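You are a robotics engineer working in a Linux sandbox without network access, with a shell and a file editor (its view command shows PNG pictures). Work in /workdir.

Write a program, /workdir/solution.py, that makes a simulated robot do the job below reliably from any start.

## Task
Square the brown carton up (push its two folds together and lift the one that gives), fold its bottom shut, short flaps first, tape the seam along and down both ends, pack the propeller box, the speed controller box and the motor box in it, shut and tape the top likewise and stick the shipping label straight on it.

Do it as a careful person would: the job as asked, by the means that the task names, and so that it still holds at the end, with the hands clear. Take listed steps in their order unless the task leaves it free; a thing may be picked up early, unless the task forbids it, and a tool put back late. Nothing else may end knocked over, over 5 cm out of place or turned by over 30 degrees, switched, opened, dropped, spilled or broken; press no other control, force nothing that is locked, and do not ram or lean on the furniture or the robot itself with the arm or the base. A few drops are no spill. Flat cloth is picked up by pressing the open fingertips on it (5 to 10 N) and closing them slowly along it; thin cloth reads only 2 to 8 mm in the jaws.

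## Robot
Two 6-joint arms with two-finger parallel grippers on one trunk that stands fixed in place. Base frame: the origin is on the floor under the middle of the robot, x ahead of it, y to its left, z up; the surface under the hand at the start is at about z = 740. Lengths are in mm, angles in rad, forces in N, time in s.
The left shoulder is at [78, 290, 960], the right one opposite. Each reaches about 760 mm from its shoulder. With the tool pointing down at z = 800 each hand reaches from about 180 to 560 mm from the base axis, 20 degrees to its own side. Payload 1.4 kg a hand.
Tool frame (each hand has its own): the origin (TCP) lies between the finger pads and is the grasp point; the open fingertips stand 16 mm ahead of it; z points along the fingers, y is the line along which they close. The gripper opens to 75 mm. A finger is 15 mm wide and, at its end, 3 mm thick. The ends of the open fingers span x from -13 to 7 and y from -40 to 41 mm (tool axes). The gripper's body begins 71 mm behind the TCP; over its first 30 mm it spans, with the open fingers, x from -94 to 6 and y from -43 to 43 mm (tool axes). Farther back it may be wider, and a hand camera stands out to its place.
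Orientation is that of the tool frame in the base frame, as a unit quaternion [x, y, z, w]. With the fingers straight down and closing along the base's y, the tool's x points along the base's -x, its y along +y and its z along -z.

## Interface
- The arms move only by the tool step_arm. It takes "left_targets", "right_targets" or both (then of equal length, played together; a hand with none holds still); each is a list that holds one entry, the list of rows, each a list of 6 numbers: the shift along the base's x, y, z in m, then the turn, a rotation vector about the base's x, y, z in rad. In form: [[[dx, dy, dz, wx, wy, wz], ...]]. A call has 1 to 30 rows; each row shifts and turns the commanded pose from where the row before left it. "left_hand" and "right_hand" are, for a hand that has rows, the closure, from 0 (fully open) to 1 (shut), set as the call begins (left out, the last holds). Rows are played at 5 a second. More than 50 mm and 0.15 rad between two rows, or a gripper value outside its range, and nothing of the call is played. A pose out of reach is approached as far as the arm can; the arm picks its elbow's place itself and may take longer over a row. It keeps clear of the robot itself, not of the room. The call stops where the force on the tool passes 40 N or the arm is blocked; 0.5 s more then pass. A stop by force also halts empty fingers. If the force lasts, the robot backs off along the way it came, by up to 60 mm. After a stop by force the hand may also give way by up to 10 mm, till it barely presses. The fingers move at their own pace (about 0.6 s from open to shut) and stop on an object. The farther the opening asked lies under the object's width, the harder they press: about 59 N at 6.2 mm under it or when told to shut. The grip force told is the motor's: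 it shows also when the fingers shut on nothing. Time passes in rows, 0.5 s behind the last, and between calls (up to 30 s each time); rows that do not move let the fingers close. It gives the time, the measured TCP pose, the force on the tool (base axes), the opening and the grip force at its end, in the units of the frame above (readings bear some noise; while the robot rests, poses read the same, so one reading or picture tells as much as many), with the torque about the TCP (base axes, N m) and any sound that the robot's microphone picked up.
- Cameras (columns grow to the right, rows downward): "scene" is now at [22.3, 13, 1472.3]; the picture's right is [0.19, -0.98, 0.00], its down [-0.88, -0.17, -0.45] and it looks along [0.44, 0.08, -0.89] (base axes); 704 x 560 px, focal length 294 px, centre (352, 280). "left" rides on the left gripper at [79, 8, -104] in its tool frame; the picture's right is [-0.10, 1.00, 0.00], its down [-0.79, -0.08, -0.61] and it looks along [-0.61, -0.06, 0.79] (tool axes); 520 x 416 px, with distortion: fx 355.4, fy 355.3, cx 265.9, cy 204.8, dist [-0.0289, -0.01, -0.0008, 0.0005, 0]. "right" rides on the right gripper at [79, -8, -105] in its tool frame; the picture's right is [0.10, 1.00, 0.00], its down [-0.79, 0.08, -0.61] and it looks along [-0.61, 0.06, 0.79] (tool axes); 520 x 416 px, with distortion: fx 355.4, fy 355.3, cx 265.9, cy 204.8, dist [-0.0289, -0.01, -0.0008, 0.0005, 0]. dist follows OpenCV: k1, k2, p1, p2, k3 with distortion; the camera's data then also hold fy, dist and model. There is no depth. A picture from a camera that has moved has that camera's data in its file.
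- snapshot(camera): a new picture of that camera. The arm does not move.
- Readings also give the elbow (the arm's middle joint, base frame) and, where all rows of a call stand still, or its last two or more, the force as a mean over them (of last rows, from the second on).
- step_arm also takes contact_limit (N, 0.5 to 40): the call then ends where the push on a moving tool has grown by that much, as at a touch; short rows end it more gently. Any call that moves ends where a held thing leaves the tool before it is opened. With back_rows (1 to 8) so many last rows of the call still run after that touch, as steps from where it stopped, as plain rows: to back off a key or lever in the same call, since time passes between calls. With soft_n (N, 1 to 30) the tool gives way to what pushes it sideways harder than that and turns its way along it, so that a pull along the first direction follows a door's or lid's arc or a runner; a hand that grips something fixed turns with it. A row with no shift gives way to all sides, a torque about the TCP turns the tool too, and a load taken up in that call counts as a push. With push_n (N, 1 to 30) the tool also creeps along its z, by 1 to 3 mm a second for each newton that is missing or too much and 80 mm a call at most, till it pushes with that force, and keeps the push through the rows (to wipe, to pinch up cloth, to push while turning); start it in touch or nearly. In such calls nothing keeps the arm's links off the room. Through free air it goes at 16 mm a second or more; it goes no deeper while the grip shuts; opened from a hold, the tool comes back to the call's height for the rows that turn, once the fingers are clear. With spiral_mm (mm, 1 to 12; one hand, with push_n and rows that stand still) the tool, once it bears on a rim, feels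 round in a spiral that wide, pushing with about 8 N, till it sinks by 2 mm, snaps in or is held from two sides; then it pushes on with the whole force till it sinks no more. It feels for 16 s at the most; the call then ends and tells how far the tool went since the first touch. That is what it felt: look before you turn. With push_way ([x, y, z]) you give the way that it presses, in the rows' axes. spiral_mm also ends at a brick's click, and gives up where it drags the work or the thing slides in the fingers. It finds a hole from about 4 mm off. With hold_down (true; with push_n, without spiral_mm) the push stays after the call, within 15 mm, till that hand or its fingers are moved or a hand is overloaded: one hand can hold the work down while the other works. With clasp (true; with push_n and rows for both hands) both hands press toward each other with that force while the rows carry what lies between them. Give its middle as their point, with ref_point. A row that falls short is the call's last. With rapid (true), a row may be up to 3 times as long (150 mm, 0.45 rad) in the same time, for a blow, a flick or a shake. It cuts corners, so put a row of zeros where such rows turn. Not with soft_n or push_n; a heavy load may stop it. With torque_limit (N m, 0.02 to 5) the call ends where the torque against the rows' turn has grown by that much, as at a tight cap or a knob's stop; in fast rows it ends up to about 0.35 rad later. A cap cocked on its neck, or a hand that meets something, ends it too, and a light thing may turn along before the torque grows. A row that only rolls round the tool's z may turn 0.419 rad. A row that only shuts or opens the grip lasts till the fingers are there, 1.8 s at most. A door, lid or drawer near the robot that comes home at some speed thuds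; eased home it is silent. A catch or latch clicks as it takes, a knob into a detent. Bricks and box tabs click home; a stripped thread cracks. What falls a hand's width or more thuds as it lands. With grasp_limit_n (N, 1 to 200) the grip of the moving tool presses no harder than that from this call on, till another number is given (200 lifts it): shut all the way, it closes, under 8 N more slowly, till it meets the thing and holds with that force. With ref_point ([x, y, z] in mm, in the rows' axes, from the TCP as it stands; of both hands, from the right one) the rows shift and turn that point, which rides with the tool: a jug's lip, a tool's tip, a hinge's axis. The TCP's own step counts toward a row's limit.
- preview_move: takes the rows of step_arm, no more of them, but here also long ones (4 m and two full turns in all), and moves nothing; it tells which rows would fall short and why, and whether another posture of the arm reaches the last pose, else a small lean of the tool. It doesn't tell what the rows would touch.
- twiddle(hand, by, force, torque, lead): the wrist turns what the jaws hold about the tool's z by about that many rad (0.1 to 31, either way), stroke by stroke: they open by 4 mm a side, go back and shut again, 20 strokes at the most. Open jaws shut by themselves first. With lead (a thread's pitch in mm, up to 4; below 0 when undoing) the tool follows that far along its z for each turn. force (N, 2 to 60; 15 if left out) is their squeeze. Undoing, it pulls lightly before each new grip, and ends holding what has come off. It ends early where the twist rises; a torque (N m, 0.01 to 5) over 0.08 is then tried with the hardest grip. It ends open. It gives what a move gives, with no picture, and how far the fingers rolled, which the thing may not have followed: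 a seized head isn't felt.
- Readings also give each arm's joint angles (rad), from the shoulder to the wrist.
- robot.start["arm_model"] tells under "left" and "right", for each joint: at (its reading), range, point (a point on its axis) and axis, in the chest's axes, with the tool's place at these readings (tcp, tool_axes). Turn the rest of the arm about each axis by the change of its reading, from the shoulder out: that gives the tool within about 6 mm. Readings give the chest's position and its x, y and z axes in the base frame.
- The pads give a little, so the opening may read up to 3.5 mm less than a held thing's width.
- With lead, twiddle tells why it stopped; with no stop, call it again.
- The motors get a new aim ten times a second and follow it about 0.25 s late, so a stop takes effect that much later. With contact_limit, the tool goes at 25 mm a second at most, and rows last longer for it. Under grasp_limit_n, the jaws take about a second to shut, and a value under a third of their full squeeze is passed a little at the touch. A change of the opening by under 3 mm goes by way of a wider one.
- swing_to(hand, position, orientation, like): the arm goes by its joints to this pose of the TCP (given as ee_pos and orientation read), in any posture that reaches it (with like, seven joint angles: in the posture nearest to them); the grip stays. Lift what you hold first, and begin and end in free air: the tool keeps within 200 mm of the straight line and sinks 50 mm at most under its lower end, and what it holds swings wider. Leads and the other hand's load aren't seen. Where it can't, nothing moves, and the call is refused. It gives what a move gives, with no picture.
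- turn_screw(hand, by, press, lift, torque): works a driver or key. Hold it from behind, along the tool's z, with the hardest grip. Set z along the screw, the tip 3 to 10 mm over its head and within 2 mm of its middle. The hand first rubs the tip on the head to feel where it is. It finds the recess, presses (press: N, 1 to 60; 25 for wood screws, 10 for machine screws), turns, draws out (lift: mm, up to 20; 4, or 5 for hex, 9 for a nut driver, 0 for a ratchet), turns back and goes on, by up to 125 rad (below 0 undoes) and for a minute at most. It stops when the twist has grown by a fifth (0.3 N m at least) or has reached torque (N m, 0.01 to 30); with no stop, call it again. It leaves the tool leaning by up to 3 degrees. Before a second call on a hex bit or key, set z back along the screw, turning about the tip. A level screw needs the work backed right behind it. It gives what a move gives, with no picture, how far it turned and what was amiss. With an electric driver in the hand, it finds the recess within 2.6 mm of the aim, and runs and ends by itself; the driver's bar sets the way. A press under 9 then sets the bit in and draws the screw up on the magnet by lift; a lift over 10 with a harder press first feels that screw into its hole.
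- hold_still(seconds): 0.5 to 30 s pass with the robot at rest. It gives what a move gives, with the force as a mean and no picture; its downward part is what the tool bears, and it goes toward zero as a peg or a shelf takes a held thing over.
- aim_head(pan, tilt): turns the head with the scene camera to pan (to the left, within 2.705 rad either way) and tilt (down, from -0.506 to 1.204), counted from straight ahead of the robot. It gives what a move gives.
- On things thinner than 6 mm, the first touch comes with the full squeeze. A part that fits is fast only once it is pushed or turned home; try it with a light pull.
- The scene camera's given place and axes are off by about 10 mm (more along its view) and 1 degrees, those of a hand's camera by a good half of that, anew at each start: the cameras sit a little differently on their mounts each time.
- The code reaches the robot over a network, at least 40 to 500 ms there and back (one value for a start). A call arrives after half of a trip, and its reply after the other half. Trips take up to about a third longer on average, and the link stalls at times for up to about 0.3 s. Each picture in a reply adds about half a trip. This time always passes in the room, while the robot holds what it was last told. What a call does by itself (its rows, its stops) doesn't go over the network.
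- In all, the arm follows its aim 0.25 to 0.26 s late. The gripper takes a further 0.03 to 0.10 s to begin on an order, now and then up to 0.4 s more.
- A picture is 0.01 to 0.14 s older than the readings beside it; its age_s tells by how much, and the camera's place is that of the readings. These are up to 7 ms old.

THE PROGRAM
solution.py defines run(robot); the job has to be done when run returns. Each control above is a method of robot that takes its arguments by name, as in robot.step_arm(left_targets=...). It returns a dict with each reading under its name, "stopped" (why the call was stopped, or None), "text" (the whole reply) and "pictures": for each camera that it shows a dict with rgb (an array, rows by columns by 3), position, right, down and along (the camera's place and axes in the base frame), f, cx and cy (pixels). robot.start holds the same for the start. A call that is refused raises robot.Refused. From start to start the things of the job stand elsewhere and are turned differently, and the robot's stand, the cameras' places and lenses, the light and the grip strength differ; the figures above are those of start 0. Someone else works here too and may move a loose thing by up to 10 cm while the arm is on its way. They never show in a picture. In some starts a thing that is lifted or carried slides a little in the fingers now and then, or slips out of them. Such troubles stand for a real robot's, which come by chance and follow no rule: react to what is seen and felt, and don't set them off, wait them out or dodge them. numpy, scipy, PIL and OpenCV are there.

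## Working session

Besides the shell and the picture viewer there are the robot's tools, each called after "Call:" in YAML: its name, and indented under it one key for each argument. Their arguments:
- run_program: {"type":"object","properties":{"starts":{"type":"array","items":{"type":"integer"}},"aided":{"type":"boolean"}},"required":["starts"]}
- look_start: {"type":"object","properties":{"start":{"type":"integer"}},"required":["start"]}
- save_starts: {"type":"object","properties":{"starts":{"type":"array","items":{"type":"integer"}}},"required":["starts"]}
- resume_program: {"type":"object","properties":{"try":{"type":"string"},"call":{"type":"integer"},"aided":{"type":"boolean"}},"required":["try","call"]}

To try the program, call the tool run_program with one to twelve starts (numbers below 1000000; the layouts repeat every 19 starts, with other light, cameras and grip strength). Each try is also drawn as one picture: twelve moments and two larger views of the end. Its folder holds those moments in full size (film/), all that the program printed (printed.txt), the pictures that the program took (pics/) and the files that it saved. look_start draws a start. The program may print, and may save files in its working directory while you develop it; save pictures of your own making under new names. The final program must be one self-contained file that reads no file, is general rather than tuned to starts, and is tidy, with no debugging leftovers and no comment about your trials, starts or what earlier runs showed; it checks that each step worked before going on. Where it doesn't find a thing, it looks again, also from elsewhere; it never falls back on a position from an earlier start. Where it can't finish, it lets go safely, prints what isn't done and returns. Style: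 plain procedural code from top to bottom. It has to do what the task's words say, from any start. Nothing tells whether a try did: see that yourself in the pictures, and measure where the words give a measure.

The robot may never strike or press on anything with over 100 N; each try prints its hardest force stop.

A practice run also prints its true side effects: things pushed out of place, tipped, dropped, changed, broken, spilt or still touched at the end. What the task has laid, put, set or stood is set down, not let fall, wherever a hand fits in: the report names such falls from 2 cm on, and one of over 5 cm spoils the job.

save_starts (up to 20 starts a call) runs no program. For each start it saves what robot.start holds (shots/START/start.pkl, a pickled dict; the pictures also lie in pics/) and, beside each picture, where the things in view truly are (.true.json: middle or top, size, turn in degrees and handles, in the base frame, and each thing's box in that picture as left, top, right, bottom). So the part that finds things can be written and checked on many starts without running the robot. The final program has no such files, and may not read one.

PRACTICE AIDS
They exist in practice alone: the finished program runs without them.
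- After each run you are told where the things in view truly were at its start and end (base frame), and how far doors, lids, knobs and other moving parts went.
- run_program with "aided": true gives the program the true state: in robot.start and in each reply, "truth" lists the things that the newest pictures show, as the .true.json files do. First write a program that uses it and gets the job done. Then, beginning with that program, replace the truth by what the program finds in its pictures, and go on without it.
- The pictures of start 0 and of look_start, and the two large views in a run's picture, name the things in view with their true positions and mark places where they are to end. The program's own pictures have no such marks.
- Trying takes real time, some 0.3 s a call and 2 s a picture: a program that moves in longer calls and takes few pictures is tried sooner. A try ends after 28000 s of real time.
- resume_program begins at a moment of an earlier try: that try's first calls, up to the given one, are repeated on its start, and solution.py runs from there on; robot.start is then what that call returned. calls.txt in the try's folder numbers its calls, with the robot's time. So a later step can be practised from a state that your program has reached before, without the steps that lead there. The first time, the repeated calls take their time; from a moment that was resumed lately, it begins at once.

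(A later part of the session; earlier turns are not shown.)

```bash
cd /workdir; ls; wc -l src/*.py; cat dev/build.sh; ls runs 2>/dev/null | tail -5
```

```text
__pycache__
dev
pics
runs
shots
solution.py
src
start0
   132 src/a_geometry.py
   107 src/b_things.py
   177 src/c_arms.py
   252 src/d_motion.py
   285 src/e_vision.py
   136 src/f_finding.py
    95 src/g_looking.py
   111 src/h_planning.py
   255 src/i_handling.py
   412 src/j_carton.py
   420 src/k_taping.py
   112 src/z_run.py
  2494 total
#!/bin/bash
# build.sh            -> final solution.py ;  build.sh x.py -> dev solution with overlay and x.py
cd /workdir; if [ -z "$1" ]; then cat src/*.py | grep -v "world.quality" > solution.py; else cat src/*.py dev/overlay.py "$@" > solution.py; fi; python3 -m py_compile solution.py; date
071_start140
071_start141
071_start142
071_start143
071_start144
```

```bash
cd /workdir; cat src/d_motion.py
```

```text
# ------------------------------------------------------------------ moving

def readings(hand):
    angles = np.array(world.reply[hand + '_joint angles'], float)[[0, 1, 3, 4, 5, 6]]
    return angles - BACKLASH * world.arms[hand].drift


def opening(hand):
    return world.reply[hand + '_width']


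def measured(hand):
    """The hand's last goal, moved to where the hand has really got to."""
    goal = world.arms[hand].goal
    p, R = tool_pose(hand, readings(hand), goal)
    return goal._replace(p=p + R @ goal.point, R=R)


def adopt(hand):
    """Take where the hand is as its goal, with no push."""
    arm = world.arms[hand]
    arm.trim, arm.wanted = np.zeros(6), readings(hand)
    arm.goal = arm.goal._replace(force=ZERO)
    arm.goal = measured(hand)


def spheres_now(hand):
    return arm_spheres(hand, readings(hand), opening(hand), world.arms[hand].goal.cargo)


def motor_aims(hand, path, goal):
    """Aims for the soft joints that make up for their friction, the cargo and the wanted push."""
    arm = world.arms[hand]
    aims = path + arm.trim + outer_torques(chain(hand, path), goal) / STIFFNESS
    for aim, q, load in zip(aims, path, joint_load(hand, path, goal)):
        arm.drift = np.clip(arm.drift + (q - arm.wanted) / (0.25 * DEG), -1, 1)
        arm.wanted = q
        aim += (FRICTION + LOAD_FRICTION * np.abs(load)) * arm.drift
    return np.clip(aims, LOWEST + 0.01, HIGHEST - 0.01)


def resample(path, counts):
    """Divide each step of a path into so many parts."""
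    return np.vstack([path[:1]] + [np.linspace(a, b, n + 1)[1:]
                                   for a, b, n in zip(path, path[1:], counts)])


def rows_of(hand, path):
    p, R = chain(hand, path)[:2]
    return np.c_[np.diff(p, axis=0) / 1000, rotvec(R[1:] @ inverse(R[:-1]))]


def rows_needed(hand, path, step, turn):
    rows = rows_of(hand, path)
    return np.maximum(norm(rows[:, :3], axis=1) * 1000 / step, norm(rows[:, 3:], axis=1) / turn)


def play(paths, goals, rest):
    """Run the arms together through joints and forces (n, 9), to end at their goals."""
    count = max(len(path) for path in paths.values()) + rest
    aims, grips = {}, {}
    for hand, path in paths.items():
        arm = world.arms[hand]
        path = path[np.minimum(np.arange(count), len(path) - 1)]
        pushing = goals[hand]._replace(force=path[:, 6:])
        aims[hand] = np.vstack([arm.sent, motor_aims(hand, path[:, :6], pushing)])
        if goals[hand].jaws != arm.goal.jaws:
            grips[hand + '_hand'] = float(np.clip(1 - goals[hand].jaws / 75, 0, 1))
            grips['grasp_limit_n'] = min(goals[hand].squeeze for hand in paths)
        arm.goal = goals[hand]
    parts = np.max([rows_needed(hand, aims[hand], 45, 0.135) for hand in aims], 0).astype(int) + 1
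    aims = {hand: resample(aims[hand], parts) for hand in aims}
    for first in range(0, parts.sum(), 30):
        targets = {}
        for hand, path in aims.items():
            targets[hand + '_targets'] = [rows_of(hand, path[first:first + 31]).tolist()]
            world.arms[hand].sent = path[first:first + 31][-1]
        world.reply = world.robot.step_arm(**targets, **grips)
        world.heard += (world.reply.get('heard') or '').split(', ')
        grips = {}
        if world.reply['stopped']:
            for hand in HANDS:
                adopt(hand)
                world.arms[hand].sent = readings(hand)
            raise Trouble(world.reply['stopped'])
        for key in world.reply:
            if 'hand out of reach' in key:   # the call has ended at the row that fell short
                row = first + int(re.search(r'\d+', str(world.reply[key])).group())
                for hand in aims:
                    adopt(hand)
                    world.arms[hand].sent = aims[hand][row]
                raise Trouble('the %s hand could not follow its way' % key.split()[0])


def move(step=10, turn=6, rest=1, **ways):
    """Move the hands in straight lines, side by side, through a goal or a list of goals each."""
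    ways = {hand: way if isinstance(way, list) else [way] for hand, way in ways.items()}
    last = {hand: world.arms[hand].goal for hand in ways}
    paths = {hand: [np.r_[world.arms[hand].wanted, last[hand].force]] for hand in ways}
    for k in range(max(len(way) for way in ways.values())):
        legs, count = {}, 1
        for hand, way in ways.items():
            a, b = last[hand], way[min(k, len(way) - 1)]
            a, w = shifted(a, a.R @ (b.point - a.point)), rotvec(b.R @ a.R.T)
            count = max(count, norm(b.p - a.p) / step, norm(w) / (turn * DEG), norm(b.force - a.force) / 2)
            legs[hand], last[hand] = (a, b, w), b
        t = np.linspace(0, 1, int(np.ceil(count)) + 1)[1:, None]
        for hand, (a, b, w) in legs.items():
            line = b._replace(p=a.p + t * (b.p - a.p), R=rotmat(t * w) @ a.R,
                              force=a.force + t * (b.force - a.force))
            q, margin = solve(hand, line)
            if margin.min() < -0.04:
                raise Trouble('the %s hand cannot reach there' % hand)
            paths[hand] += list(np.c_[q, line.force])
    paths = {hand: np.array(path) for hand, path in paths.items()}
    swing = np.max([np.abs(np.diff(path[:, :6], axis=0)).max(1) for path in paths.values()], 0)
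    parts = (swing / (1.3 * turn * DEG)).astype(int) + 1
    play({hand: resample(path, parts)[1:] for hand, path in paths.items()}, last, rest)


def settle(*hands, within=2.0):
    """Trim the aims of hands that are free until they are truly at their goals."""
    for _ in range(4):
        off = [hand for hand in hands if norm(measured(hand).p - world.arms[hand].goal.p) > within]
        if not off:
            return
        for hand in off:
            arm = world.arms[hand]
            error = arm.wanted - readings(hand)
            error *= np.abs(error) > np.array([.08, .08, .08, .15, .15, .3]) * DEG
            onward = error * arm.drift >= 0.75 * np.abs(error)
            arm.trim = np.clip(arm.trim + np.where(onward, 1, 0.7) * error, -MOST_TRIM, MOST_TRIM)
            arm.drift = np.where(onward, arm.drift, 0.8 * np.sign(error))
        move(rest=2, **{hand: world.arms[hand].goal for hand in off})


def wait(seconds):
    world.reply = world.robot.hold_still(seconds=seconds)


def grip(hand, jaws, squeeze=200):
    goal = world.arms[hand].goal._replace(jaws=jaws, squeeze=squeeze)
    move(rest=4 if squeeze == 200 else 7, **{hand: goal})


def free_way(hand, start, end, jaws, other, solids):
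    """Joints from start to end that keep clear of the boxes and of the other arm's spheres."""
    def room(q):
        spheres = arm_spheres(hand, q, jaws, world.arms[hand].goal.cargo)
        return np.minimum(clearance(spheres, solids), sphere_gap(spheres, other) - 20)

    def line(*stops):
        stops = np.array(stops)
        return resample(stops, (np.abs(np.diff(stops, axis=0)).max(1) / 0.06).astype(int) + 1)

    def is_free(path):
        need = 30
        for q, there in ((start, room_at_ends[0]), (end, room_at_ends[1])):
            need = np.minimum(need, there - 3 + 25 * np.abs(path - q).max(1))
        return (room(path) >= need).all()

    room_at_ends = room(np.array([start, end]))
    if is_free(line(start, end)):
        return line(start, end)
    raised = np.array([0, -0.15, -0.15, 0.15, 0, 0])
    for spread in (0.5, 1, 1.5, 2, 3, 4):
        vias = np.array([start, end]) + spread * (raised + world.random.normal(0, 0.15, (120, 2, 6)))
        vias += world.random.uniform(0, 0.5, (120, 2, 1)) * np.array([end - start, start - end])
        vias = np.clip(vias, LOWEST + 0.1, HIGHEST - 0.1)
        paths = [line(start, *via, end) for via in vias[room(vias).min(1) > 25]]
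        for path in sorted(paths, key=len)[:40]:
            if is_free(path):
                return path
    raise Trouble('the %s arm has no free way' % hand)


def travel(rest=2, **goals):
    """Bring the hands through free air to their goals, together where that is safe."""
    solids = np.concatenate([obstacles(), TABLE_TOP])
    ends, jaws, paths = {}, {}, {}
    for hand, goal in goals.items():
        ends[hand], margin = solve(hand, goal)
        if margin < 0:
            raise Trouble('the %s hand cannot reach there' % hand)
        jaws[hand] = max(goal.jaws, opening(hand))

    def spheres(hand, q):
        return arm_spheres(hand, q, jaws[hand], goals[hand].cargo)

    def follow(paths):
        for hand, path in paths.items():
            arm = world.arms[hand]
            arm.trim = np.zeros(6)
            pace = 0.7 if arm.goal.cargo.name else 1.0
            rows = np.r_[0, np.cumsum(rows_needed(hand, path, 42 * pace, 0.125 * pace) + 1e-6)]
            t = np.linspace(0, 1, int(rows[-1]) + 3)[1:]
            eased = rows[-1] * np.interp(t, [0, t[0], 1 - t[0], 1], [0, t[0] / 2, 1 - t[0] / 2, 1])
            paths[hand] = np.array([np.interp(eased, rows, joint) for joint in path.T]).T
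        count = max(len(path) for path in paths.values())
        return {hand: path[np.minimum(np.arange(count), len(path) - 1)] for hand, path in paths.items()}

    def run(paths):
        play({hand: np.c_[path, np.zeros((len(path), 3))] for hand, path in paths.items()}, goals, rest)

    order = sorted(goals, key=lambda hand: -sphere_gap(spheres(hand, ends[hand]), spheres_now(OTHER[hand])))
    other = spheres_now(OTHER[order[0]])
    for hand in order:
        paths[hand] = free_way(hand, world.arms[hand].wanted, ends[hand], jaws[hand], other, solids)
        other = spheres(hand, ends[hand])
    paths = follow(paths)
    if len(paths) == 2:
        apart = sphere_gap(*[spheres(hand, path) for hand, path in paths.items()])
        if apart.min() < min(50, apart[0] - 3, apart[-1] - 3):
            for hand in order:
                run({hand: paths[hand]})
            return
    run(paths)


def park(**azimuths):
    """Draw the hands in to their own shoulders, turned outward, for the head to see the table."""
    goals = {}
    for hand, azimuth in (azimuths or {'left': 5, 'right': 30}).items():
        yaw, goal = -SIDE[hand] * azimuth, world.arms[hand].goal
        p = SHOULDER[hand] + Rz(yaw) @ [270, 0, 40]
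        if norm(p - goal.p) > 1:
            goals[hand] = goal._replace(p=p, R=tool(yaw, 15), point=ZERO, force=ZERO)
    if goals:
        travel(**goals)


def renew_aim(hand):
    """Tell the robot the hand's aim outright, as steps add up wrongly after a stop."""
    p, R = chain(hand, world.arms[hand].sent)[:2]
    world.reply = world.robot.swing_to(hand=hand, position=p.tolist(),
                                       orientation=Rotation.from_matrix(R).as_quat().tolist(),
                                       like=world.reply[hand + '_joint angles'])


def start_arms(robot):
    world.robot, world.reply, world.heard, world.arms = robot, robot.start, [], {}
    world.random = np.random.default_rng(0)
    for hand in HANDS:
        arm = world.arms[hand] = SimpleNamespace(errors=np.zeros(24), drift=np.zeros(6), failed=[])
        p, R = chain(hand, readings(hand))[:2]
        camera = robot.start['pictures'][hand]
        axes = np.array([camera[key] for key in ('right', 'down', 'along')], float).T
        arm.goal, arm.mount = Goal(p, R, jaws=75.0), (R.T @ (camera['position'] - p), R.T @ axes)
        arm.sent = readings(hand)
        adopt(hand)
```

```bash
cd /workdir; cat src/j_carton.py
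```

```text
# ------------------------------------------------------------------ moving the carton

# For a quarter turn the hands tilt the carton in the air, set its edge down and let it roll on.
LIFT, TILT_IN_AIR, LAST_TILT = 22, 60, 80
GRIP_OFFSET = {FLAT: (-12, 0, 18), INVERTED: (-25, 0, 10), LYING: (-22, 0, 18), UPRIGHT: (0, 0, 20)}


def work(*poses, **options):
    """Move the hands through poses that are given about the carton's place."""
    move(**options, **{hand: [placed(pose[hand], pose.get('place', world.carton.place)) for pose in poses]
                       for hand in HANDS if hand in poses[0]})


def approach(pose):
    """Travel to a pose close to the carton, and check that the carton is still there."""
    travel(**{hand: placed(pose[hand], world.carton.place) for hand in HANDS if hand in pose})
    make_sure_of_carton()


def hovering(pose, back, up=0):
    return {key: backed(value, back, up) if key in HANDS else value for key, value in pose.items()}


def lag(hand):
    """By how much a hand falls short of its goal, about the carton's place."""
    return Rz(-world.carton.place[2]) @ (world.arms[hand].goal.p - measured(hand).p)


def is_lifted(carton, turn):
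    """The carton is lifted to turn it, and when it stands as an open tube, which sliding would skew."""
    return turn or (carton.turns % 2 and carton.flaps[:4].max() < 60)


def rolling_shift(carton, tilt):
    """How far behind its place a tilted carton has to be to roll down into that place."""
    slabs, landing = carton_slabs(carton._replace(place=ZERO)), max(tilt, TILT_IN_AIR)
    shift = (slabs[:4, :, 2].mean() - TABLE) * (sin(landing) - 1) - slabs[..., 0].max() * cos(landing)
    return shift * min(tilt / TILT_IN_AIR, 1) * AHEAD


def sliding_goal(hand, carton, pitch, lean, out):
    """Shut fingertips against a fold of the flat carton, or against an end wall of the square one."""
    R = tool(0, pitch, SIDE[hand] * lean)
    if carton.wall < 60:
        reach = LENGTH / 2 + WIDTH / 2 * cos(carton.wall)
        risen = hand == 'right' and carton.wall > 7
        height = TABLE + tip_depth(R, UP) + risen * WIDTH * sin(carton.wall - 2)
    else:
        reach = LENGTH / 2 + CARD
        height = carton_slabs(carton)[:4, :, 2].mean() + (15 if carton.turns == UPRIGHT else 0)
    return Goal(height * UP - (reach + tip_depth(R, LEFT) + out) * SIDE[hand] * LEFT, R, TIP)


def lifting_goal(hand, carton, pitch, lean, out, tilt):
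    """Open fingertips against an end wall of the tilted carton."""
    walls = carton_slabs(carton._replace(place=ZERO, turns=carton.turns + tilt / 90))[:4]
    p = walls.mean((0, 1)) + Ry(tilt) @ GRIP_OFFSET[carton.turns] + rolling_shift(carton, tilt)
    R = tool(0, pitch - min(tilt, TILT_IN_AIR), SIDE[hand] * lean, SIDE[hand] * 90)
    return Goal(p - (LENGTH / 2 + CARD + out) * SIDE[hand] * LEFT, R, HEEL, 52.0)


def clasp_goal(hand, carton, style, tilt=0, out=0, up=0, squeeze=0, down=0):
    lifted, pitch, lean = style
    if lifted:
        goal = lifting_goal(hand, carton, pitch, lean, out, tilt)
    else:
        goal = sliding_goal(hand, carton, pitch, lean, out)
    return shifted(goal, up * UP, force=squeeze * SIDE[hand] * LEFT - down * UP)


def standing_off(carton):
    return {'out': 12, 'up': 40} if carton.wall < 60 else {'out': 26, 'up': 15}


def carrying(carton, turn=0):
    """The job of taking the carton between both hands to a place, maybe with a quarter turn."""
    lift = LIFT * is_lifted(carton, turn)
    if turn:
        pitches, leans = (46, 52, 40, 58, 34, 64, 28, 70, 22, 78), [50]
    elif carton.wall < 60:   # fingertips that point the way they go dig into the table
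        pitches, leans = (0, 12) if carton.place[0] < 420 else (0, 12, 25, 40), (0, 15, -15)
    elif lift:
        pitches, leans = (30, 15, 45, 0, 60), [50]
    else:
        pitches, leans = (15, 30, 45, 0), (35, 50)
    styles = [(lift, pitch, lean) for lean in leans for pitch in pitches]
    stages = [(0, 0, 0), (1, turn * LAST_TILT, 0)] + [(share, turn * share * TILT_IN_AIR, lift)
                                                      for share in (1, 0.5, 0)[:2 + bool(lift)]]

    def poses(hand, style):
        return ([{hand: clasp_goal(hand, carton, style, tilt, up=up, squeeze=4), 'share': share}
                 for share, tilt, up in stages]
                + [{hand: clasp_goal(hand, carton, style, tilt, **standing_off(carton)), 'share': share}
                   for share, tilt, up in stages[:2]])
    body = [{'body': carton_body(carton._replace(turns=carton.turns + tilt / 90),
                                 rolling_shift(carton, tilt) + up * UP), 'share': share}
            for share, tilt, up in [(1, 90 * turn, 0), (1, turn * TILT_IN_AIR, 0)] + stages[3:]]
    return [{style: poses(hand, style) for style in styles} for hand in HANDS] + [{None: body}]


def turning(carton):
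    return carrying(carton, 1)


def plan_carry(job, places, turn=0):
    """The carton as it will stand at the best of some places for a job, and the ease of that place."""
    carton = world.carton
    after = carton._replace(turns=(carton.turns + turn) % 4)
    easy = job_ease(job(after), places) * (places[:, 0] > min(world.front, 285) + 45 + 35 * (after.turns % 2))
    good = easy > 0
    if good.any():
        getting_there = job_ease(carrying(carton, turn), places[good], carton.place)
        easy[good] = np.minimum(easy[good], getting_there + 0.1)
    place, easy = choose(places, easy)
    return after._replace(place=place), easy


def clear_way(job, places, turn):
    """Choose where to take the carton and clear the way; gives it as it will stand, and the styles."""
    for _ in range(6):
        carton = world.carton
        after, easy = plan_carry(job, places, turn)
        if easy < 0.15:
            after, easy = plan_carry(carrying, TURNING_PLACES if turn else (places + carton.place) / 2, turn)
        if easy < 0.15:
            break
        styles, room = best_styles(carrying(carton, turn), after.place, carton.place)
        if not make_room(np.vstack([room, best_styles(job(after), after.place)[1]])):
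            return after, styles
        survey()
    raise Trouble('there is no place for the carton')


def catch_up():
    """Aim beyond by as much as the drag of the carton has held the hands back."""
    R, sideways = Rz(world.carton.place[2]), (lag('left') + lag('right'))[1] / 2
    short = {hand: R @ [lag(hand)[0], sideways, 0] for hand in HANDS}
    if 5 < max(norm(by) for by in short.values()) < 45:
        move(step=5, rest=2, **{hand: shifted(world.arms[hand].goal, short[hand]) for hand in HANDS})


def carry(job, places, turn=0):
    """Take the carton, with a quarter turn or none, to a place that is cleared for a job."""
    after, styles = clear_way(job, places, turn)
    carton, tilt = world.carton, turn * LAST_TILT

    def pose(share, *args, **options):
        both = {hand: clasp_goal(hand, carton, style, *args, **options) for hand, style in zip(HANDS, styles)}
        return {**both, 'place': carton.place + share * (after.place - carton.place)}

    # The fingertips bear lightly on the table beside the flat carton, lest they ride over it.
    lift, bearing = LIFT * is_lifted(carton, turn), 1.0 * (carton.wall < 7)
    squeeze = 5 if lift else 3 if carton.wall < 60 else 4.5
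    approach(pose(0, **standing_off(carton)))
    work(pose(0, out=10, up=6 * bearing), rest=2)
    settle(*HANDS, within=3)
    if bearing:
        work(pose(0, out=10, down=bearing), step=3, rest=2)
    work(pose(0, squeeze=1, down=bearing), step=4, rest=2)
    work(pose(0, squeeze=squeeze, down=bearing), rest=2)
    if abs(lag('left')[1] - lag('right')[1]) > 20:
        raise Trouble('the hands do not hold the carton')
    world.maybe = [after]
    held = {'up': lift, 'squeeze': squeeze, 'down': -0.5 if lift else bearing}
    work(*[pose(share, turn * share * TILT_IN_AIR, **held) for share in np.linspace(0, 1, 10)],
         step=10, turn=3.5, rest=2)
    world.carton, world.maybe = after, [carton]
    if lift:
        work(pose(1, turn * TILT_IN_AIR, squeeze=squeeze), step=5, rest=2)
    else:
        catch_up()
    if turn:
        work(*[pose(1, angle, squeeze=3, down=1) for angle in np.linspace(TILT_IN_AIR, tilt, 4)],
             step=5, rest=2)
    work(pose(1, tilt), pose(1, tilt, out=10, up=6 * bearing), step=5)
    work(pose(1, tilt, **standing_off(carton)))
    world.maybe = []
    park()
    world.maybe = [carton]
    survey()


def stands_well(job, places, moves):
    """Whether the carton is well enough placed for a job; less is asked after each move."""
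    easy = job_ease(job(world.carton), world.carton.place[None])[0]
    return easy > 0.8 or easy > max(0.1, plan_carry(job, places)[1] - 0.25 - 0.2 * moves)


def arrange(job, places):
    """Bring the carton to where a job can be done and clear the way; gives the styles to do it in."""
    moves = 0
    for _ in range(8):
        if stands_well(job, places, moves):
            styles, room = best_styles(job(world.carton), world.carton.place)
            if not make_room(room):
                return styles
            survey()
        elif moves < 4:
            carry(job, places)
            moves += 1
    raise Trouble('there is no place for the carton')


def turn_to(turns, job, places):
    """Roll the carton away from the robot by quarter turns, to end at a place for a job."""
    for _ in range(6):
        if world.carton.turns == turns:
            return
        aim = (job, places) if (world.carton.turns + 1) % 4 == turns else (turning, TURNING_PLACES)
        if plan_carry(*aim, 1)[1] < 0.5:
            arrange(turning, TURNING_PLACES)
        carry(*aim, 1)
    raise Trouble('the carton does not stand as it should')


# ------------------------------------------------------------------ squaring

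def fold_pose(carton, yaws, wall, push=0, down=(0, 0), out=0):
    """The left hand as a stop at the left fold, and the right one at the fold that rises."""
    left = np.array([0, LENGTH / 2 + WIDTH / 2 * cos(carton.wall), TABLE + CARD])
    right = left - (LENGTH + WIDTH * cos(wall)) * LEFT + WIDTH * sin(wall) * UP
    force = push * unit(left - right)
    return {'left': Goal(left + (4 + out) * LEFT - CARD * UP, tool(yaws[0], 0, -48), np.array([-3.0, 3, 16]),
                         0.0, -force[1] * LEFT - down[0] * UP),
            'right': Goal(right - out * LEFT, tool(yaws[1], 0, 45), np.array([-3.0, 6, 16]),
                          6.0, force - down[1] * UP),
            'body': carton_body(carton._replace(wall=wall), (left + right) / 2 * LEFT)}


def squaring(carton):
    def poses(key, yaw):
        way = [fold_pose(carton, (yaw, yaw), wall, push, (4, 0))
               for wall, push in ((2, 10), (60, 6), (110, 5))]
        way.append(hovering(fold_pose(carton, (yaw, yaw), 2, out=8), 0, 25))
        way.append(hovering(way[0], 60) if key == 'left' else fold_pose(carton, (yaw, yaw), 135, down=(0, 5)))
        return [{key: pose[key]} for pose in way]
    offset = WIDTH / 2 * cos(carton.wall) * LEFT
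    return ([{yaw: poses(key, yaw) for yaw in yaws}
             for key, yaws in (('left', (15, 0, 28, 42)), ('right', (0, -12, -22)), ('body', (0,)))]
            + [{style: [{**pose, 'offset': offset} for pose in poses] for style, poses in part.items()}
               for part in carrying(carton._replace(wall=90.0))])


def square_up():
    """Push the folds together, lift the right one and bend it well past square, as it springs back."""
    if world.carton.wall > 78:
        return
    yaws = arrange(squaring, SQUARING_PLACES)
    carton = world.carton

    def pose(*args, **options):
        return fold_pose(carton, yaws, *args, **options)

    def shape(wall):
        shift = WIDTH / 2 * (cos(carton.wall) - cos(wall)) * LEFT
        return carton._replace(place=carton.place + Rz(carton.place[2]) @ shift, wall=wall)

    def press(walls, forces):
        work(*[{'right': pose(wall, down=(0, force))['right'], 'place': carton.place}
               for wall, force in zip(walls, forces)], rest=2)

    def unyielded():
        """How much farther apart the hands are than their goals."""
        return (norm(measured('left').p - measured('right').p)
                - norm(world.arms['left'].goal.p - world.arms['right'].goal.p))

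    flat = carton.wall < 7
    wall = 2 if flat else carton.wall
    approach(hovering(pose(wall, out=8), 0, 25))
    work(pose(wall, out=8), step=5, rest=2)
    settle(*HANDS, within=3)
    # The leaning fingertips bear down before they push, or they would rise over the folds.
    work(pose(wall, 0, (2.5, flat), out=8), rest=2)
    work(pose(wall, 1, (3.5, 1.5 * flat)), pose(wall, 3.5, (4.5, 2.5 * flat)), step=3, rest=3)
    work(pose(wall, 7, (5, 2 * flat)), rest=2)
    world.maybe = [shape(wall) for wall in range(15, 100, 15)]
    if wall < 22:   # the card stays straight up to a certain push, and then gives all at once
        at_first = unyielded()
        work(pose(max(wall, 9), 9, (5, 0)), pose(max(wall, 16), 11, (5, 0)), step=4)
        for push in np.arange(11, 17, 1.4):
            work(pose(26, push, (push / 2.2, 0)), step=4, rest=3)
            if unyielded() < at_first + 3:
                break
        else:
            work(pose(wall, 3, (4, 1)), step=6)
            raise Trouble('the fold does not give')
    for wall, push in ((34, 8.5), (45, 6.5), (60, 6), (75, 5.5), (90, 5), (110, 5)):
        if wall > carton.wall:
            if abs(lag('left')[1] - lag('right')[1]) > 30 or abs(lag('right')[2]) > 25:
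                raise Trouble('a hand has slipped off its fold')
            work(pose(wall, push, (4, 0)), step=6, rest=2)

    work(pose(114, 1, (2, 6)), step=8)
    work({'left': pose(114)['left']}, {'left': backed(pose(114)['left'], 60)})
    world.carton, world.maybe = shape(114), []
    park(left=5)
    world.maybe = [shape(wall) for wall in (60, 75, 90)]
    press(range(120, 139, 6), (6, 5.5, 5, 4.5))
    wait(5)   # a crease sets the better the longer it is held
    press(range(130, 76, -9), (3.5, 4, 4, 4, 3, 3))
    press([80], [0])
    move(right=backed(world.arms['right'].goal, 15, 15))
    world.carton = shape(88)
    survey()
    if world.carton.wall <= 78:
        raise Trouble('the carton has sprung back')


# ------------------------------------------------------------------ folding the flaps

def upper_flaps(carton):
    """Which flaps are the upper ones: the two short ones by hand, and the near and the far long one."""
    if carton.turns == INVERTED:
        return {'left': 3, 'right': 1}, (0, 2)
    return {'left': 7, 'right': 5}, (6, 4)


def on_flap(carton, index, angle, radius):
    """The middle of a flap, so far from its hinge, and the direction in which it shuts."""
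    flap = carton_slabs(with_flaps(carton, [index], angle)._replace(place=ZERO))[4 + index]
    return (flap[0] + flap[5]) / 2 + radius * unit(flap[2] - flap[0]), unit(flap[0] - flap[1])


def short_flap_goal(hand, carton, pitch, angle, push=1, out=0):
    p, shutting = on_flap(carton, upper_flaps(carton)[0][hand], angle, 59)
    R = tool(0, pitch, SIDE[hand] * 31, SIDE[hand] * 90)
    return Goal(p - (CARD / 2 + tip_depth(R, shutting) + out) * shutting, R, TIP, 0.0,
                push * np.interp(angle, (0, 18, 110, 138), (0.5, 5, 5, 3)) * shutting)


def short_folding(carton):
    def pose(pitch, angle, **options):
        return {hand: short_flap_goal(hand, carton, pitch, angle, **options) for hand in HANDS}
    return [{pitch: [pose(pitch, 138), pose(pitch, 80), pose(pitch, 0), pose(pitch, 0, push=0, out=25),
                     {'body': carton_body(carton)}] for pitch in (4, -6)}]


def fold_short_flaps():
    """Push both short flaps in at once, well past shut."""
    pitch = arrange(short_folding, FOLDING_PLACES)[0]
    carton, flaps = world.carton, list(upper_flaps(world.carton)[0].values())

    def pose(angle, **options):
        return {hand: short_flap_goal(hand, carton, pitch, angle, **options) for hand in HANDS}

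    approach(pose(0, push=0, out=25))
    work(pose(0, push=0, out=10), rest=2)
    settle(*HANDS, within=3)
    world.maybe = [with_flaps(carton, flaps, angle) for angle in (0, 40, 80)]
    for angles in np.array_split(np.arange(-2, 139, 10), 3):
        work(*[pose(angle) for angle in angles], step=6, rest=2)
    wait(22)
    behind = max(norm(lag(hand)) for hand in HANDS)
    work(*[pose(angle, push=0) for angle in range(126, 65, -12)])
    work(pose(66, push=0, out=25))
    if behind > 20:
        raise Trouble('a short flap has not given way')
    world.carton, world.maybe = with_flaps(carton, flaps, 86), [carton]
    survey()
    if world.carton.flaps[flaps].min() <= 62:
        raise Trouble('the short flaps do not stay down')


def pinch_pose(carton, index, angle, bearing=0, jaws=0.0):
    """The left fingers, which come along a long flap from its end and lean with it."""
    p = on_flap(carton, index, angle, 50)[0]
    down = bearing * (7.2 if carton.turns == INVERTED else 5.5)   # the empty carton tips more easily
    return {'left': Goal(p + 92 * LEFT, tool(0, angle * np.sign(p[0]), -76, -90), ZERO, jaws, -down * UP)}


def standing_flaps(carton):
    """The long flaps that are not yet bent far enough for one hand to press both down."""
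    return [index for index in upper_flaps(carton)[1] if carton.flaps[index] < 31]


def long_folding(carton):
    poses = [{'body': carton_body(carton)}]
    for index in standing_flaps(carton):
        poses += [pinch_pose(carton, index, 72, 1), pinch_pose(carton, index, 0, 1),
                  hovering(pinch_pose(carton, index, 0, jaws=34.0), 65),
                  hovering(pinch_pose(carton, index, 44, jaws=24.0), 65)]
    return [{None: poses}]


def bend_long_flaps():
    """Pinch each long flap and bend it in."""
    for index in standing_flaps(world.carton):
        arrange(long_folding, BENDING_PLACES)
        carton, first = world.carton, max(world.carton.flaps[index], 0)

        def pose(*args, **options):
            return pinch_pose(carton, index, *args, **options)

        approach(hovering(pose(first, jaws=34.0), 65))
        work(pose(first, jaws=34.0), rest=2)
        grip('left', 0.0)
        world.maybe = [with_flaps(carton, [index], 39)]
        work(pose(first, 1))
        for angles in np.split(np.linspace(first, 72, 13)[1:], 6):
            work(*[pose(angle, 1) for angle in angles], turn=2.3)
            if norm(lag('left')) > 18:
                raise Trouble('a long flap does not give way')
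        wait(4)
        work(pose(62, 0.8), pose(52, 0.4), pose(44, 0.1), turn=3.5)
        grip('left', 24.0)
        work(hovering(pose(44, jaws=24.0), 65))
        world.carton, world.maybe = world.maybe[0], [carton]
        survey()
        if index in standing_flaps(world.carton):
            raise Trouble('a long flap does not stay bent')
```

```bash
cd /workdir; cat src/k_taping.py
```

```text
# ------------------------------------------------------------------ taping

TAPING_GRASP = gun_grasp(15, 180)
GUN_UPRIGHT = np.array([[0, 0, -1], [0, -1, 0], [-1, 0, 0.0]])
HOLD_DOWN = 11.0


def top_of(carton):
    return carton_slabs(carton)[:4, :, 2].max() + CARD / 2


def roller_goal(carton, along, height, tilt, push=0, down=0):
    """The gun's roller so far along the seam and over the top, with its handle tilted ahead."""
    held = holding('tape gun', TAPING_GRASP)
    return held._replace(p=np.array([0, along, top_of(carton) + height]), R=Rx(-tilt) @ GUN_UPRIGHT @ held.R,
                         point=(GUN_ROLLER + GUN_HEIGHT * UP - held.p) @ held.R,
                         force=push * LEFT - down * UP)


def straddle_goal(carton, angle, down=0, push=0):
    """The left fingers, one on each long flap, as those stand at an angle."""
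    height = top_of(carton) + 7.5 * sin(42) + 55 * cos(angle) + CARD / 2 * (sin(angle) - 1)
    jaws = min(2 * (71.8 - 55 * sin(angle) + CARD / 2 * cos(angle)), 75)
    return Goal(np.array([0, 65, height]), tool(0, 0, -42, -90), TIP, jaws, push * LEFT - down * UP)


def steady_goal(carton, down=0, push=0):
    """The left fingers on the far edge of the top, out of the gun's way."""
    return Goal(np.array([58, 60, top_of(carton)]), tool(-140, 50), HEEL, 0.0, push * LEFT - down * UP)


def taping(carton):
    def pose(left, *roller):
        return {'left': left, 'right': roller_goal(carton, *roller)}
    first, second = straddle_goal(carton, 90, HOLD_DOWN), steady_goal(carton, HOLD_DOWN)
    return [{None: [pose(second, 117, -45, 56, -5.5), pose(first, -117, -52, -25, 5.5),
                    pose(second, 150, -30, 45), pose(second, 117, -45, 32, -4),
                    pose(backed(straddle_goal(carton, 36), 0, 50), -145, 30, -15),
                    pose(first, -135, -52, -25), pose(first, -40, 10, 0, 1, 7),
                    pose(backed(second, 0, 40), -40, 10, 0, 1, 7), pose(second, 30, 10, 20, 1, 7),
                    pose(second, 88, 10, 50, 0, 7), {'body': carton_body(carton)}]}]


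def ready_gun():
    """Lay the gun where it is out of the way and can be taken up for taping."""
    for tries in range(6):
        seek('tape gun')
        easy = grasp_ease('tape gun', 'right', TAPING_GRASP, world.places['tape gun'][None])[0]
        if easy > (0.25 if tries else 0.5):
            return
        round_carton = carton_body(world.carton) + [*world.carton.place[:2], 0, 100]
        if not put_aside('tape gun', round_carton) and easy <= 0.25:
            drag_gun()
    raise Trouble('the tape gun cannot be taken up')


def roll(*stops, **options):
    work(*[{'right': roller_goal(world.carton, *stop)} for stop in stops], **options)


def hold(*goals, **options):
    work(*[{'left': goal} for goal in goals], **options)


def check_roller(stretch):
    """The roller has kept to its track, and tape has been heard to come off the roll on this stretch."""
    if 'rip' in world.heard:
        world.taped.add(stretch)
    across, along, height = lag('right')
    if max(abs(across), abs(height), along, -along / 2) > 16:   # the soft arm may let it run ahead
        raise Trouble('the roller has left its track on the ' + stretch)
    if stretch not in world.taped:
        raise Trouble('the tape does not stick to the ' + stretch)
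    world.heard = []


def hold_flaps_down():
    """Press both long flaps shut with the left fingers, while the gun waits at the right end."""
    carton = world.carton
    flaps = list(upper_flaps(carton)[1])
    first = max(carton.flaps[flaps].min(), 36)
    approach({'left': backed(straddle_goal(carton, first), 0, 50),
              'right': roller_goal(carton, -145, 30, -15)})
    hold(backed(straddle_goal(carton, first), 0, 15), rest=2)
    settle('left', within=3)
    hold(backed(straddle_goal(carton, first), 0, 3), rest=2)
    world.maybe = [with_flaps(carton, flaps, 90)]
    for angle in (45, 55, 65, 75, 90):
        if angle > first or angle == 90:
            hold(straddle_goal(carton, angle, HOLD_DOWN * sin(angle)), step=6, rest=2)
            if norm(lag('left')) > 30:
                raise Trouble('a finger has missed its flap')
    if abs(lag('left')[2]) > 10:
        raise Trouble('the long flaps do not lie shut')


def tape_right_end():
    carton = world.carton
    roll((-135, -52, -25), step=12, rest=3)
    settle('right')
    roll((-118, -52, -25), step=5)
    world.heard = []
    work(*[{'left': straddle_goal(carton, 90, HOLD_DOWN, push),
            'right': roller_goal(carton, -117, -52, -25, press)}
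           for push, press in ((0, 2), (-2.5, 5.5))], rest=3)
    roll((-117, -15, -25, 5.5), step=5, rest=2)
    check_roller('right end')
    work({'left': straddle_goal(carton, 90, HOLD_DOWN), 'right': roller_goal(carton, -117, -13, -25, 1)})


def tape_along_seam():
    """Start the tape on the top, where it then holds the flaps; move the left hand aside and roll on."""
    carton = world.carton
    roll((-119, 8, -22), (-116, 24, -18), (-93, 22, -12), step=4, rest=2)
    settle('right')
    if lag('right')[1] > 6:
        raise Trouble('the roller does not get onto the top')
    roll((-93, 11, -12), (-93, 10, -12, 0.5, 2), (-93, 10, -12, 1, 7), step=4, rest=3)
    roll((-70, 10, -5, 1, 7), (-40, 10, 0, 1, 7), step=5, rest=2)
    check_roller('seam')

    hold(straddle_goal(carton, 90), rest=2)
    hold(backed(straddle_goal(carton, 90), 30, 25), step=6)
    world.carton, world.maybe = world.maybe[0], [carton]
    travel(left=placed(backed(steady_goal(carton), 0, 40), carton.place))
    hold(backed(steady_goal(carton), 0, 1), step=8, rest=2)
    hold(steady_goal(carton, HOLD_DOWN), rest=2)
    roll((-10, 10, 8, 1, 7), (30, 10, 20, 1, 7), (60, 10, 35, 1, 7), (88, 10, 50, 0, 7),
         step=5, turn=3, rest=2)
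    check_roller('seam')


def tape_left_end():
    """Roll down the end, and tilt the gun back until its blade cuts the tape."""
    carton = world.carton
    world.arms['right'].trim = np.zeros(6)
    roll((92, 10, 52, 0, 1), (112, 14, 55), (123, 6, 56), (121, -10, 56), step=4, rest=2)
    settle('right')
    world.heard = []
    work(*[{'left': steady_goal(carton, HOLD_DOWN, push),
            'right': roller_goal(carton, 117, -10, 56, press, 0.5)}
           for push, press in ((0, -2), (2.5, -5.5))], rest=3)
    roll((117, -45, 56, -5.5, 0.5), step=4, rest=2)
    check_roller('left end')
    for tilt in (48, 40, 32, 26):
        if 'snap' not in world.heard:
            roll((117, -45, tilt, -4), turn=2.3, rest=2)
    if 'snap' not in world.heard:
        raise Trouble('the tape is not cut')
    work({'left': steady_goal(carton, HOLD_DOWN), 'right': roller_goal(carton, 121, -45, 38)})
    roll((150, -30, 45), step=8)
    hold(steady_goal(carton), backed(steady_goal(carton), 20, 40), step=8)
    park(left=5)
    roll((150, 50, 40))


def check_tape(view):
    """All along the seam, the top has to be of a deeper colour than on both sides of it."""
    carton = world.carton

    def colour(xs, ys):
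        uv = project(view, at_place(grid(xs, ys, [top_of(carton)]), carton.place)).astype(np.float32)
        red, _, blue = cv2.remap(view.image, uv[None], None, cv2.INTER_LINEAR)[0].mean(0)
        return red / blue

    for along in range(-98, 98, 14):
        ys = np.arange(along, along + 14)
        if colour(np.arange(-14, 15), ys) < 1.35 * colour(np.r_[-60:-34, 34:60], ys):
            raise Trouble('the tape does not cover the whole seam')


def tape_seam():
    bend_long_flaps()
    ready_gun()
    arrange(taping, TAPING_PLACES)
    seek('tape gun')
    pick('tape gun', 'right', TAPING_GRASP)
    hold_flaps_down()
    tape_right_end()
    tape_along_seam()
    tape_left_end()
    put('tape gun', 'right', *world.arms['right'].taken)
    check_tape(survey())
    world.taped = set()


# ------------------------------------------------------------------ packing

# For each box, in the order of packing: its middle across and along the carton, how far ahead of
# it and how deep the fingertips hold it, and the hand's pitch and lean. The hand with its camera
# is nearly as long as the carton and the wrist has to clear the far flap, which leaves little choice.
STOWAGE = {'propeller box': (40, 0, 10, 14, 5, 19),
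           'speed controller box': (-18, -59, 22, 12, -18, -2),
           'motor box': (-21, 18, -13, 12, 0, -6)}
BETWEEN_ARMS = grid((280, 340), (40, 110), [TABLE], [65])


def stowing_grasp(name, yaw):
    ahead, depth, pitch = STOWAGE[name][2:5]
    return box_grasp(name, yaw, pitch, ahead, depth)


def stow_goal(name, way_round, height=0):
    """A box in the hand, so high over its place in the carton."""
    across, along, _, _, _, lean = STOWAGE[name]
    held = holding(name, stowing_grasp(name, 0))
    lean = np.interp(height, (110, 180), (lean, max(lean, 10)))
    R = Ry(-lean) @ Rz(90 * way_round)
    floor = TABLE + 2 * CARD + BOXES[name][1] / 2 * abs(sin(lean))
    p = [across, way_round * along, floor] + R @ (held.p - TABLE * UP)
    p[0] -= across * min(height / 160, 1)
    return held._replace(p=p + height * UP, R=R @ held.R)


def packing(carton):
    """The stowage may be turned end for end, until the first box is in."""
    ways_round = [world.way_round] if world.packed else [-1, 1]
    walls = carton_slabs(carton._replace(place=ZERO))
    return [{way_round: [{'right': stow_goal(name, way_round, height), 'walls': walls}
                         for name in STOWAGE if name not in world.packed for height in (0, 110, 180)]
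             for way_round in ways_round}, {None: [{'body': carton_body(carton)}]}]


def lies_in_carton(name, view):
    """Whether a view down into the carton shows a box's colour there."""
    inside = silhouette(view, [carton_slabs(world.carton)[:4].reshape(-1, 3)])
    seen = cv2.erode((shows(view, BOX_COLOURS[name]) & inside).astype(np.uint8), np.ones((3, 3))).sum()
    world.quality = seen / inside.sum()
    return seen > 0.002 * inside.sum()


def stowing_ease(name, places):
    """The ease of taking a box from some places as it has to be held for stowing, by grasp and place."""
    return np.array([grasp_ease(name, 'right', stowing_grasp(name, yaw), places) for yaw in box_yaws(name)])


def take_for_stowing(name):
    """Pick a box up with the right hand; if need be, first lay it out for that between the arms."""
    for tries in range(7):
        seek(name)
        easy = stowing_ease(name, world.places[name][None])[:, 0]
        if easy.max() > (0.25 if tries else 0.5):
            return pick(name, 'right', stowing_grasp(name, box_yaws(name)[easy.argmax()]))
        spots = spots_for(name)
        worth = np.clip(stowing_ease(name, spots).max(0) - 0.35, 0, 0.8)
        if not relocate(name, spots, worth, least=0.5) and easy.max() <= 0.25:
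            others = [other for other in loose_things() if other != name and apart(BETWEEN_ARMS, other) < 0]
            if not (any(put_aside(other, BETWEEN_ARMS) for other in others) or relocate(name, spots, worth)):
                break
    raise Trouble('the %s is out of reach' % name)


def pack_box(name):
    world.way_round = way_round = arrange(packing, PACKING_PLACES)[0]
    take_for_stowing(name)

    jaws = BOXES[name][1] + 8
    approach({'right': stow_goal(name, way_round, 180)})
    settle('right', within=3)
    check_hold('right')
    work(*[{'right': stow_goal(name, way_round, height)} for height in (160, 110, 40)], step=12)
    let_go('right', placed(stow_goal(name, way_round), world.carton.place), jaws)
    world.packed = world.packed + [name]
    work(*[{'right': stow_goal(name, way_round, height)._replace(jaws=jaws, cargo=NOTHING)}
           for height in (40, 110, 160, 180)], step=15, rest=3)
    if not lies_in_carton(name, take('right')):
        world.packed = world.packed[:-1]
        raise Trouble('the %s is not in the carton' % name)
    survey()


def pack():
    if world.carton.place[1] > PACKING_PLACES[:, 1].max() + 15:
        carry(packing, PACKING_PLACES)
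    for name in STOWAGE:
        if name not in world.packed:
            pack_box(name)


# ------------------------------------------------------------------ labelling

def label_goal(style, height=2, jaws=0.0):
    """The fingers at the label's near end, in a frame that lies at that end and runs along it."""
    yaw, pitch, roll = style
    return Goal(np.array([16.0, 0, height]), tool(yaw, pitch, 0, roll), TIP, jaws)


def with_label(goal):
    spheres = np.array([[ahead, 0, 0] for ahead in (25, 60)]) @ goal.R + TIP
    return goal._replace(cargo=Cargo('label', 0.0, 0.0, ZERO, np.c_[spheres, [30, 30]]))


def peeling(style):
    """Up to the label, round its end, and up and back with it; about the feeder's place."""
    goal = shifted(label_goal(style, jaws=30.0), LABEL_END)
    return [shifted(goal, [-45, 0, 50]), shifted(goal, [-34, 0, 0]), goal] + [
        shifted(goal, by, jaws=0.0) for by in ([-4, 0, 13], [-14, 0, 38], [-29, 0, 68], [-45, 0, 105])]


def label_place(hand, side):
    """Where the label's near end is to lie: lengthwise on the top, beside the seam."""
    return np.array([side * 31, -SIDE[hand] * 50, SIDE[hand] * 90])


def laying_pose(carton, style, height=6):
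    hand, grasp, side, _ = style
    goal = label_goal(grasp, top_of(carton) + height)
    return {hand: placed(with_label(goal) if height > 20 else goal, label_place(hand, side))}


def pressing_pose(carton, style, along, across=0, height=0, down=0):
    hand, _, side, (yaw, pitch) = style
    R = tool(yaw, pitch)
    p = np.array([along, across, top_of(carton) + tip_depth(R, UP) + height])
    return {OTHER[hand]: placed(Goal(p, R, TIP, 0.0, -down * UP), label_place(hand, side))}


def label_grasps():
    """The few best ways to take the label off the feeder, or the way in which it is held."""
    if world.label_grasp:
        return [world.label_grasp]
    grasps = [(hand, (yaw, pitch, roll)) for hand in HANDS for yaw in (0, -25, 25) for pitch in (60, 48)
              for roll in (90, -90)]
    eases = [ease([{hand: goal} for goal in peeling(grasp)], world.places['label feeder'][None],
                  obstacles('label feeder', 'carton'))[0] for hand, grasp in grasps]
    scores = [min(easy, 1) - abs(grasp[0]) / 100 - (60 - grasp[1]) / 50
              for easy, (hand, grasp) in zip(eases, grasps)]
    return [grasps[i] for i in np.argsort(scores)[::-1][:3] if scores[i] > max(scores) - 0.35]


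def labelling(carton):
    grasps = label_grasps()
    styles = [(hand, grasp, side, press) for hand, grasp in grasps for side in (1, -1)
              for press in ((150, 25), (-150, 25), (-100, 25), (100, 25))]
    at_feeder = room_of([{hand: goal} for hand, grasp in grasps for goal in peeling(grasp)[:3]],
                        world.places['label feeder'])
    return [{style: [{**laying_pose(carton, style), **pressing_pose(carton, style, 76, down=5)},
                     laying_pose(carton, style, 80), pressing_pose(carton, style, 10, height=40),
                     hovering(laying_pose(carton, style), 70)] for style in styles},
            {None: [{'body': carton_body(carton), 'walls': carton_slabs(carton._replace(place=ZERO)),
                     'clear of': at_feeder + [0, 0, 0, 10]}]}]


def white_share(view, solid):
    marks = whiteness(view)[silhouette(view, [solid])]
    return (marks > 0).sum() / max((marks != 0).sum(), 1)


def take_label():
    """Pinch the label where it stands out from the feeder, and peel it off."""
    seek('label feeder')
    hand, grasp = arrange(labelling, LABELLING_PLACES)[0][:2]
    seek('label feeder')
    place = world.places['label feeder']
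    way = [placed(goal, place) for goal in peeling(grasp)]
    travel(**{hand: way[0]})
    seen = find(take('scene'), 'label feeder', place, least=0.15)
    if seen is not None and norm(seen[:2] - place[:2]) > 25:
        raise Trouble('the feeder has been moved')
    move(rest=2, **{hand: way[1]})
    settle(hand)
    move(step=8, rest=3, **{hand: way[2]})
    if norm(lag(hand)) > 10:
        raise Trouble('the fingers do not get to the label')
    grip(hand, 10.0, 7)   # gently at first, as the label is stiff where it leaves the feeder
    move(rest=4, **{hand: shifted(way[2], 5 * UP, jaws=0.0)})
    move(step=5, **{hand: way[3:-1] + [with_label(way[-1])]})
    world.label_grasp = hand, grasp
    if white_share(survey(), at_place(LABEL, place)) > 0.5:
        world.label_grasp = None
        move(**{hand: world.arms[hand].goal._replace(jaws=30.0, cargo=NOTHING)})
        raise Trouble('the label is still on the feeder')


def lay_label():
    """Lower the label onto the top, pin its far end with the other hand, and let go of it."""
    carton = world.carton
    world.label_style = style = best_styles(labelling(carton), carton.place)[0][0]
    hand = style[0]
    approach(laying_pose(carton, style, 80))
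    work(laying_pose(carton, style, 40), rest=2)
    settle(hand)
    work(laying_pose(carton, style), step=5, rest=2)
    travel(**{OTHER[hand]: placed(pressing_pose(carton, style, 76, height=40)[OTHER[hand]], carton.place)})
    work(pressing_pose(carton, style, 76), step=8, rest=2)
    work(pressing_pose(carton, style, 76, down=5), rest=3)
    goal = world.arms[hand].goal._replace(jaws=15.0, cargo=NOTHING)
    back = Rz(carton.place[2]) @ (-SIDE[hand] * LEFT)
    move(rest=3, **{hand: shifted(goal, 6 * UP)})
    move(step=5, **{hand: [shifted(goal, 6 * UP + 25 * back), shifted(goal, 40 * UP + 60 * back)]})
    work(pressing_pose(carton, style, 76), pressing_pose(carton, style, 76, height=40))
    survey()


def label_on_carton(view):
    """Where the label's near end lies on the carton's top, and how it is turned there."""
    carton, (hand, _, side, _) = world.carton, world.label_style
    shape = block((0, 100), (-30, 30), [top_of(carton)])

    def laid(place):
        return at_place(at_place(shape, place), carton.place)
    score = scorer(view, whiteness(view), laid(label_place(hand, side)), 50)
    place = climb(lambda place: score([laid(place)]), label_place(hand, side), (8, 8, 6))[0]
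    if white_share(view, laid(place)) < 0.7:
        raise Trouble('the label does not lie on the top')
    return place


def press_label():
    """Press the label down in its middle and at its corners, and check that it lies straight."""
    carton, style = world.carton, world.label_style
    approach(pressing_pose(carton, style, 45, height=40))
    for along, across in ((45, 0), (88, -18), (88, 18), (12, -18), (12, 18)):
        work(*[pressing_pose(carton, style, along, across, height, down)
               for height, down in ((12, 0), (0, 0), (0, 5), (0, 5), (0, 5), (0, 0), (12, 0))], step=8)
    work(pressing_pose(carton, style, 12, 18, 50))
    if abs(wrap(label_on_carton(survey())[2], 90)) > 8:
        raise Trouble('the label is not straight')
```

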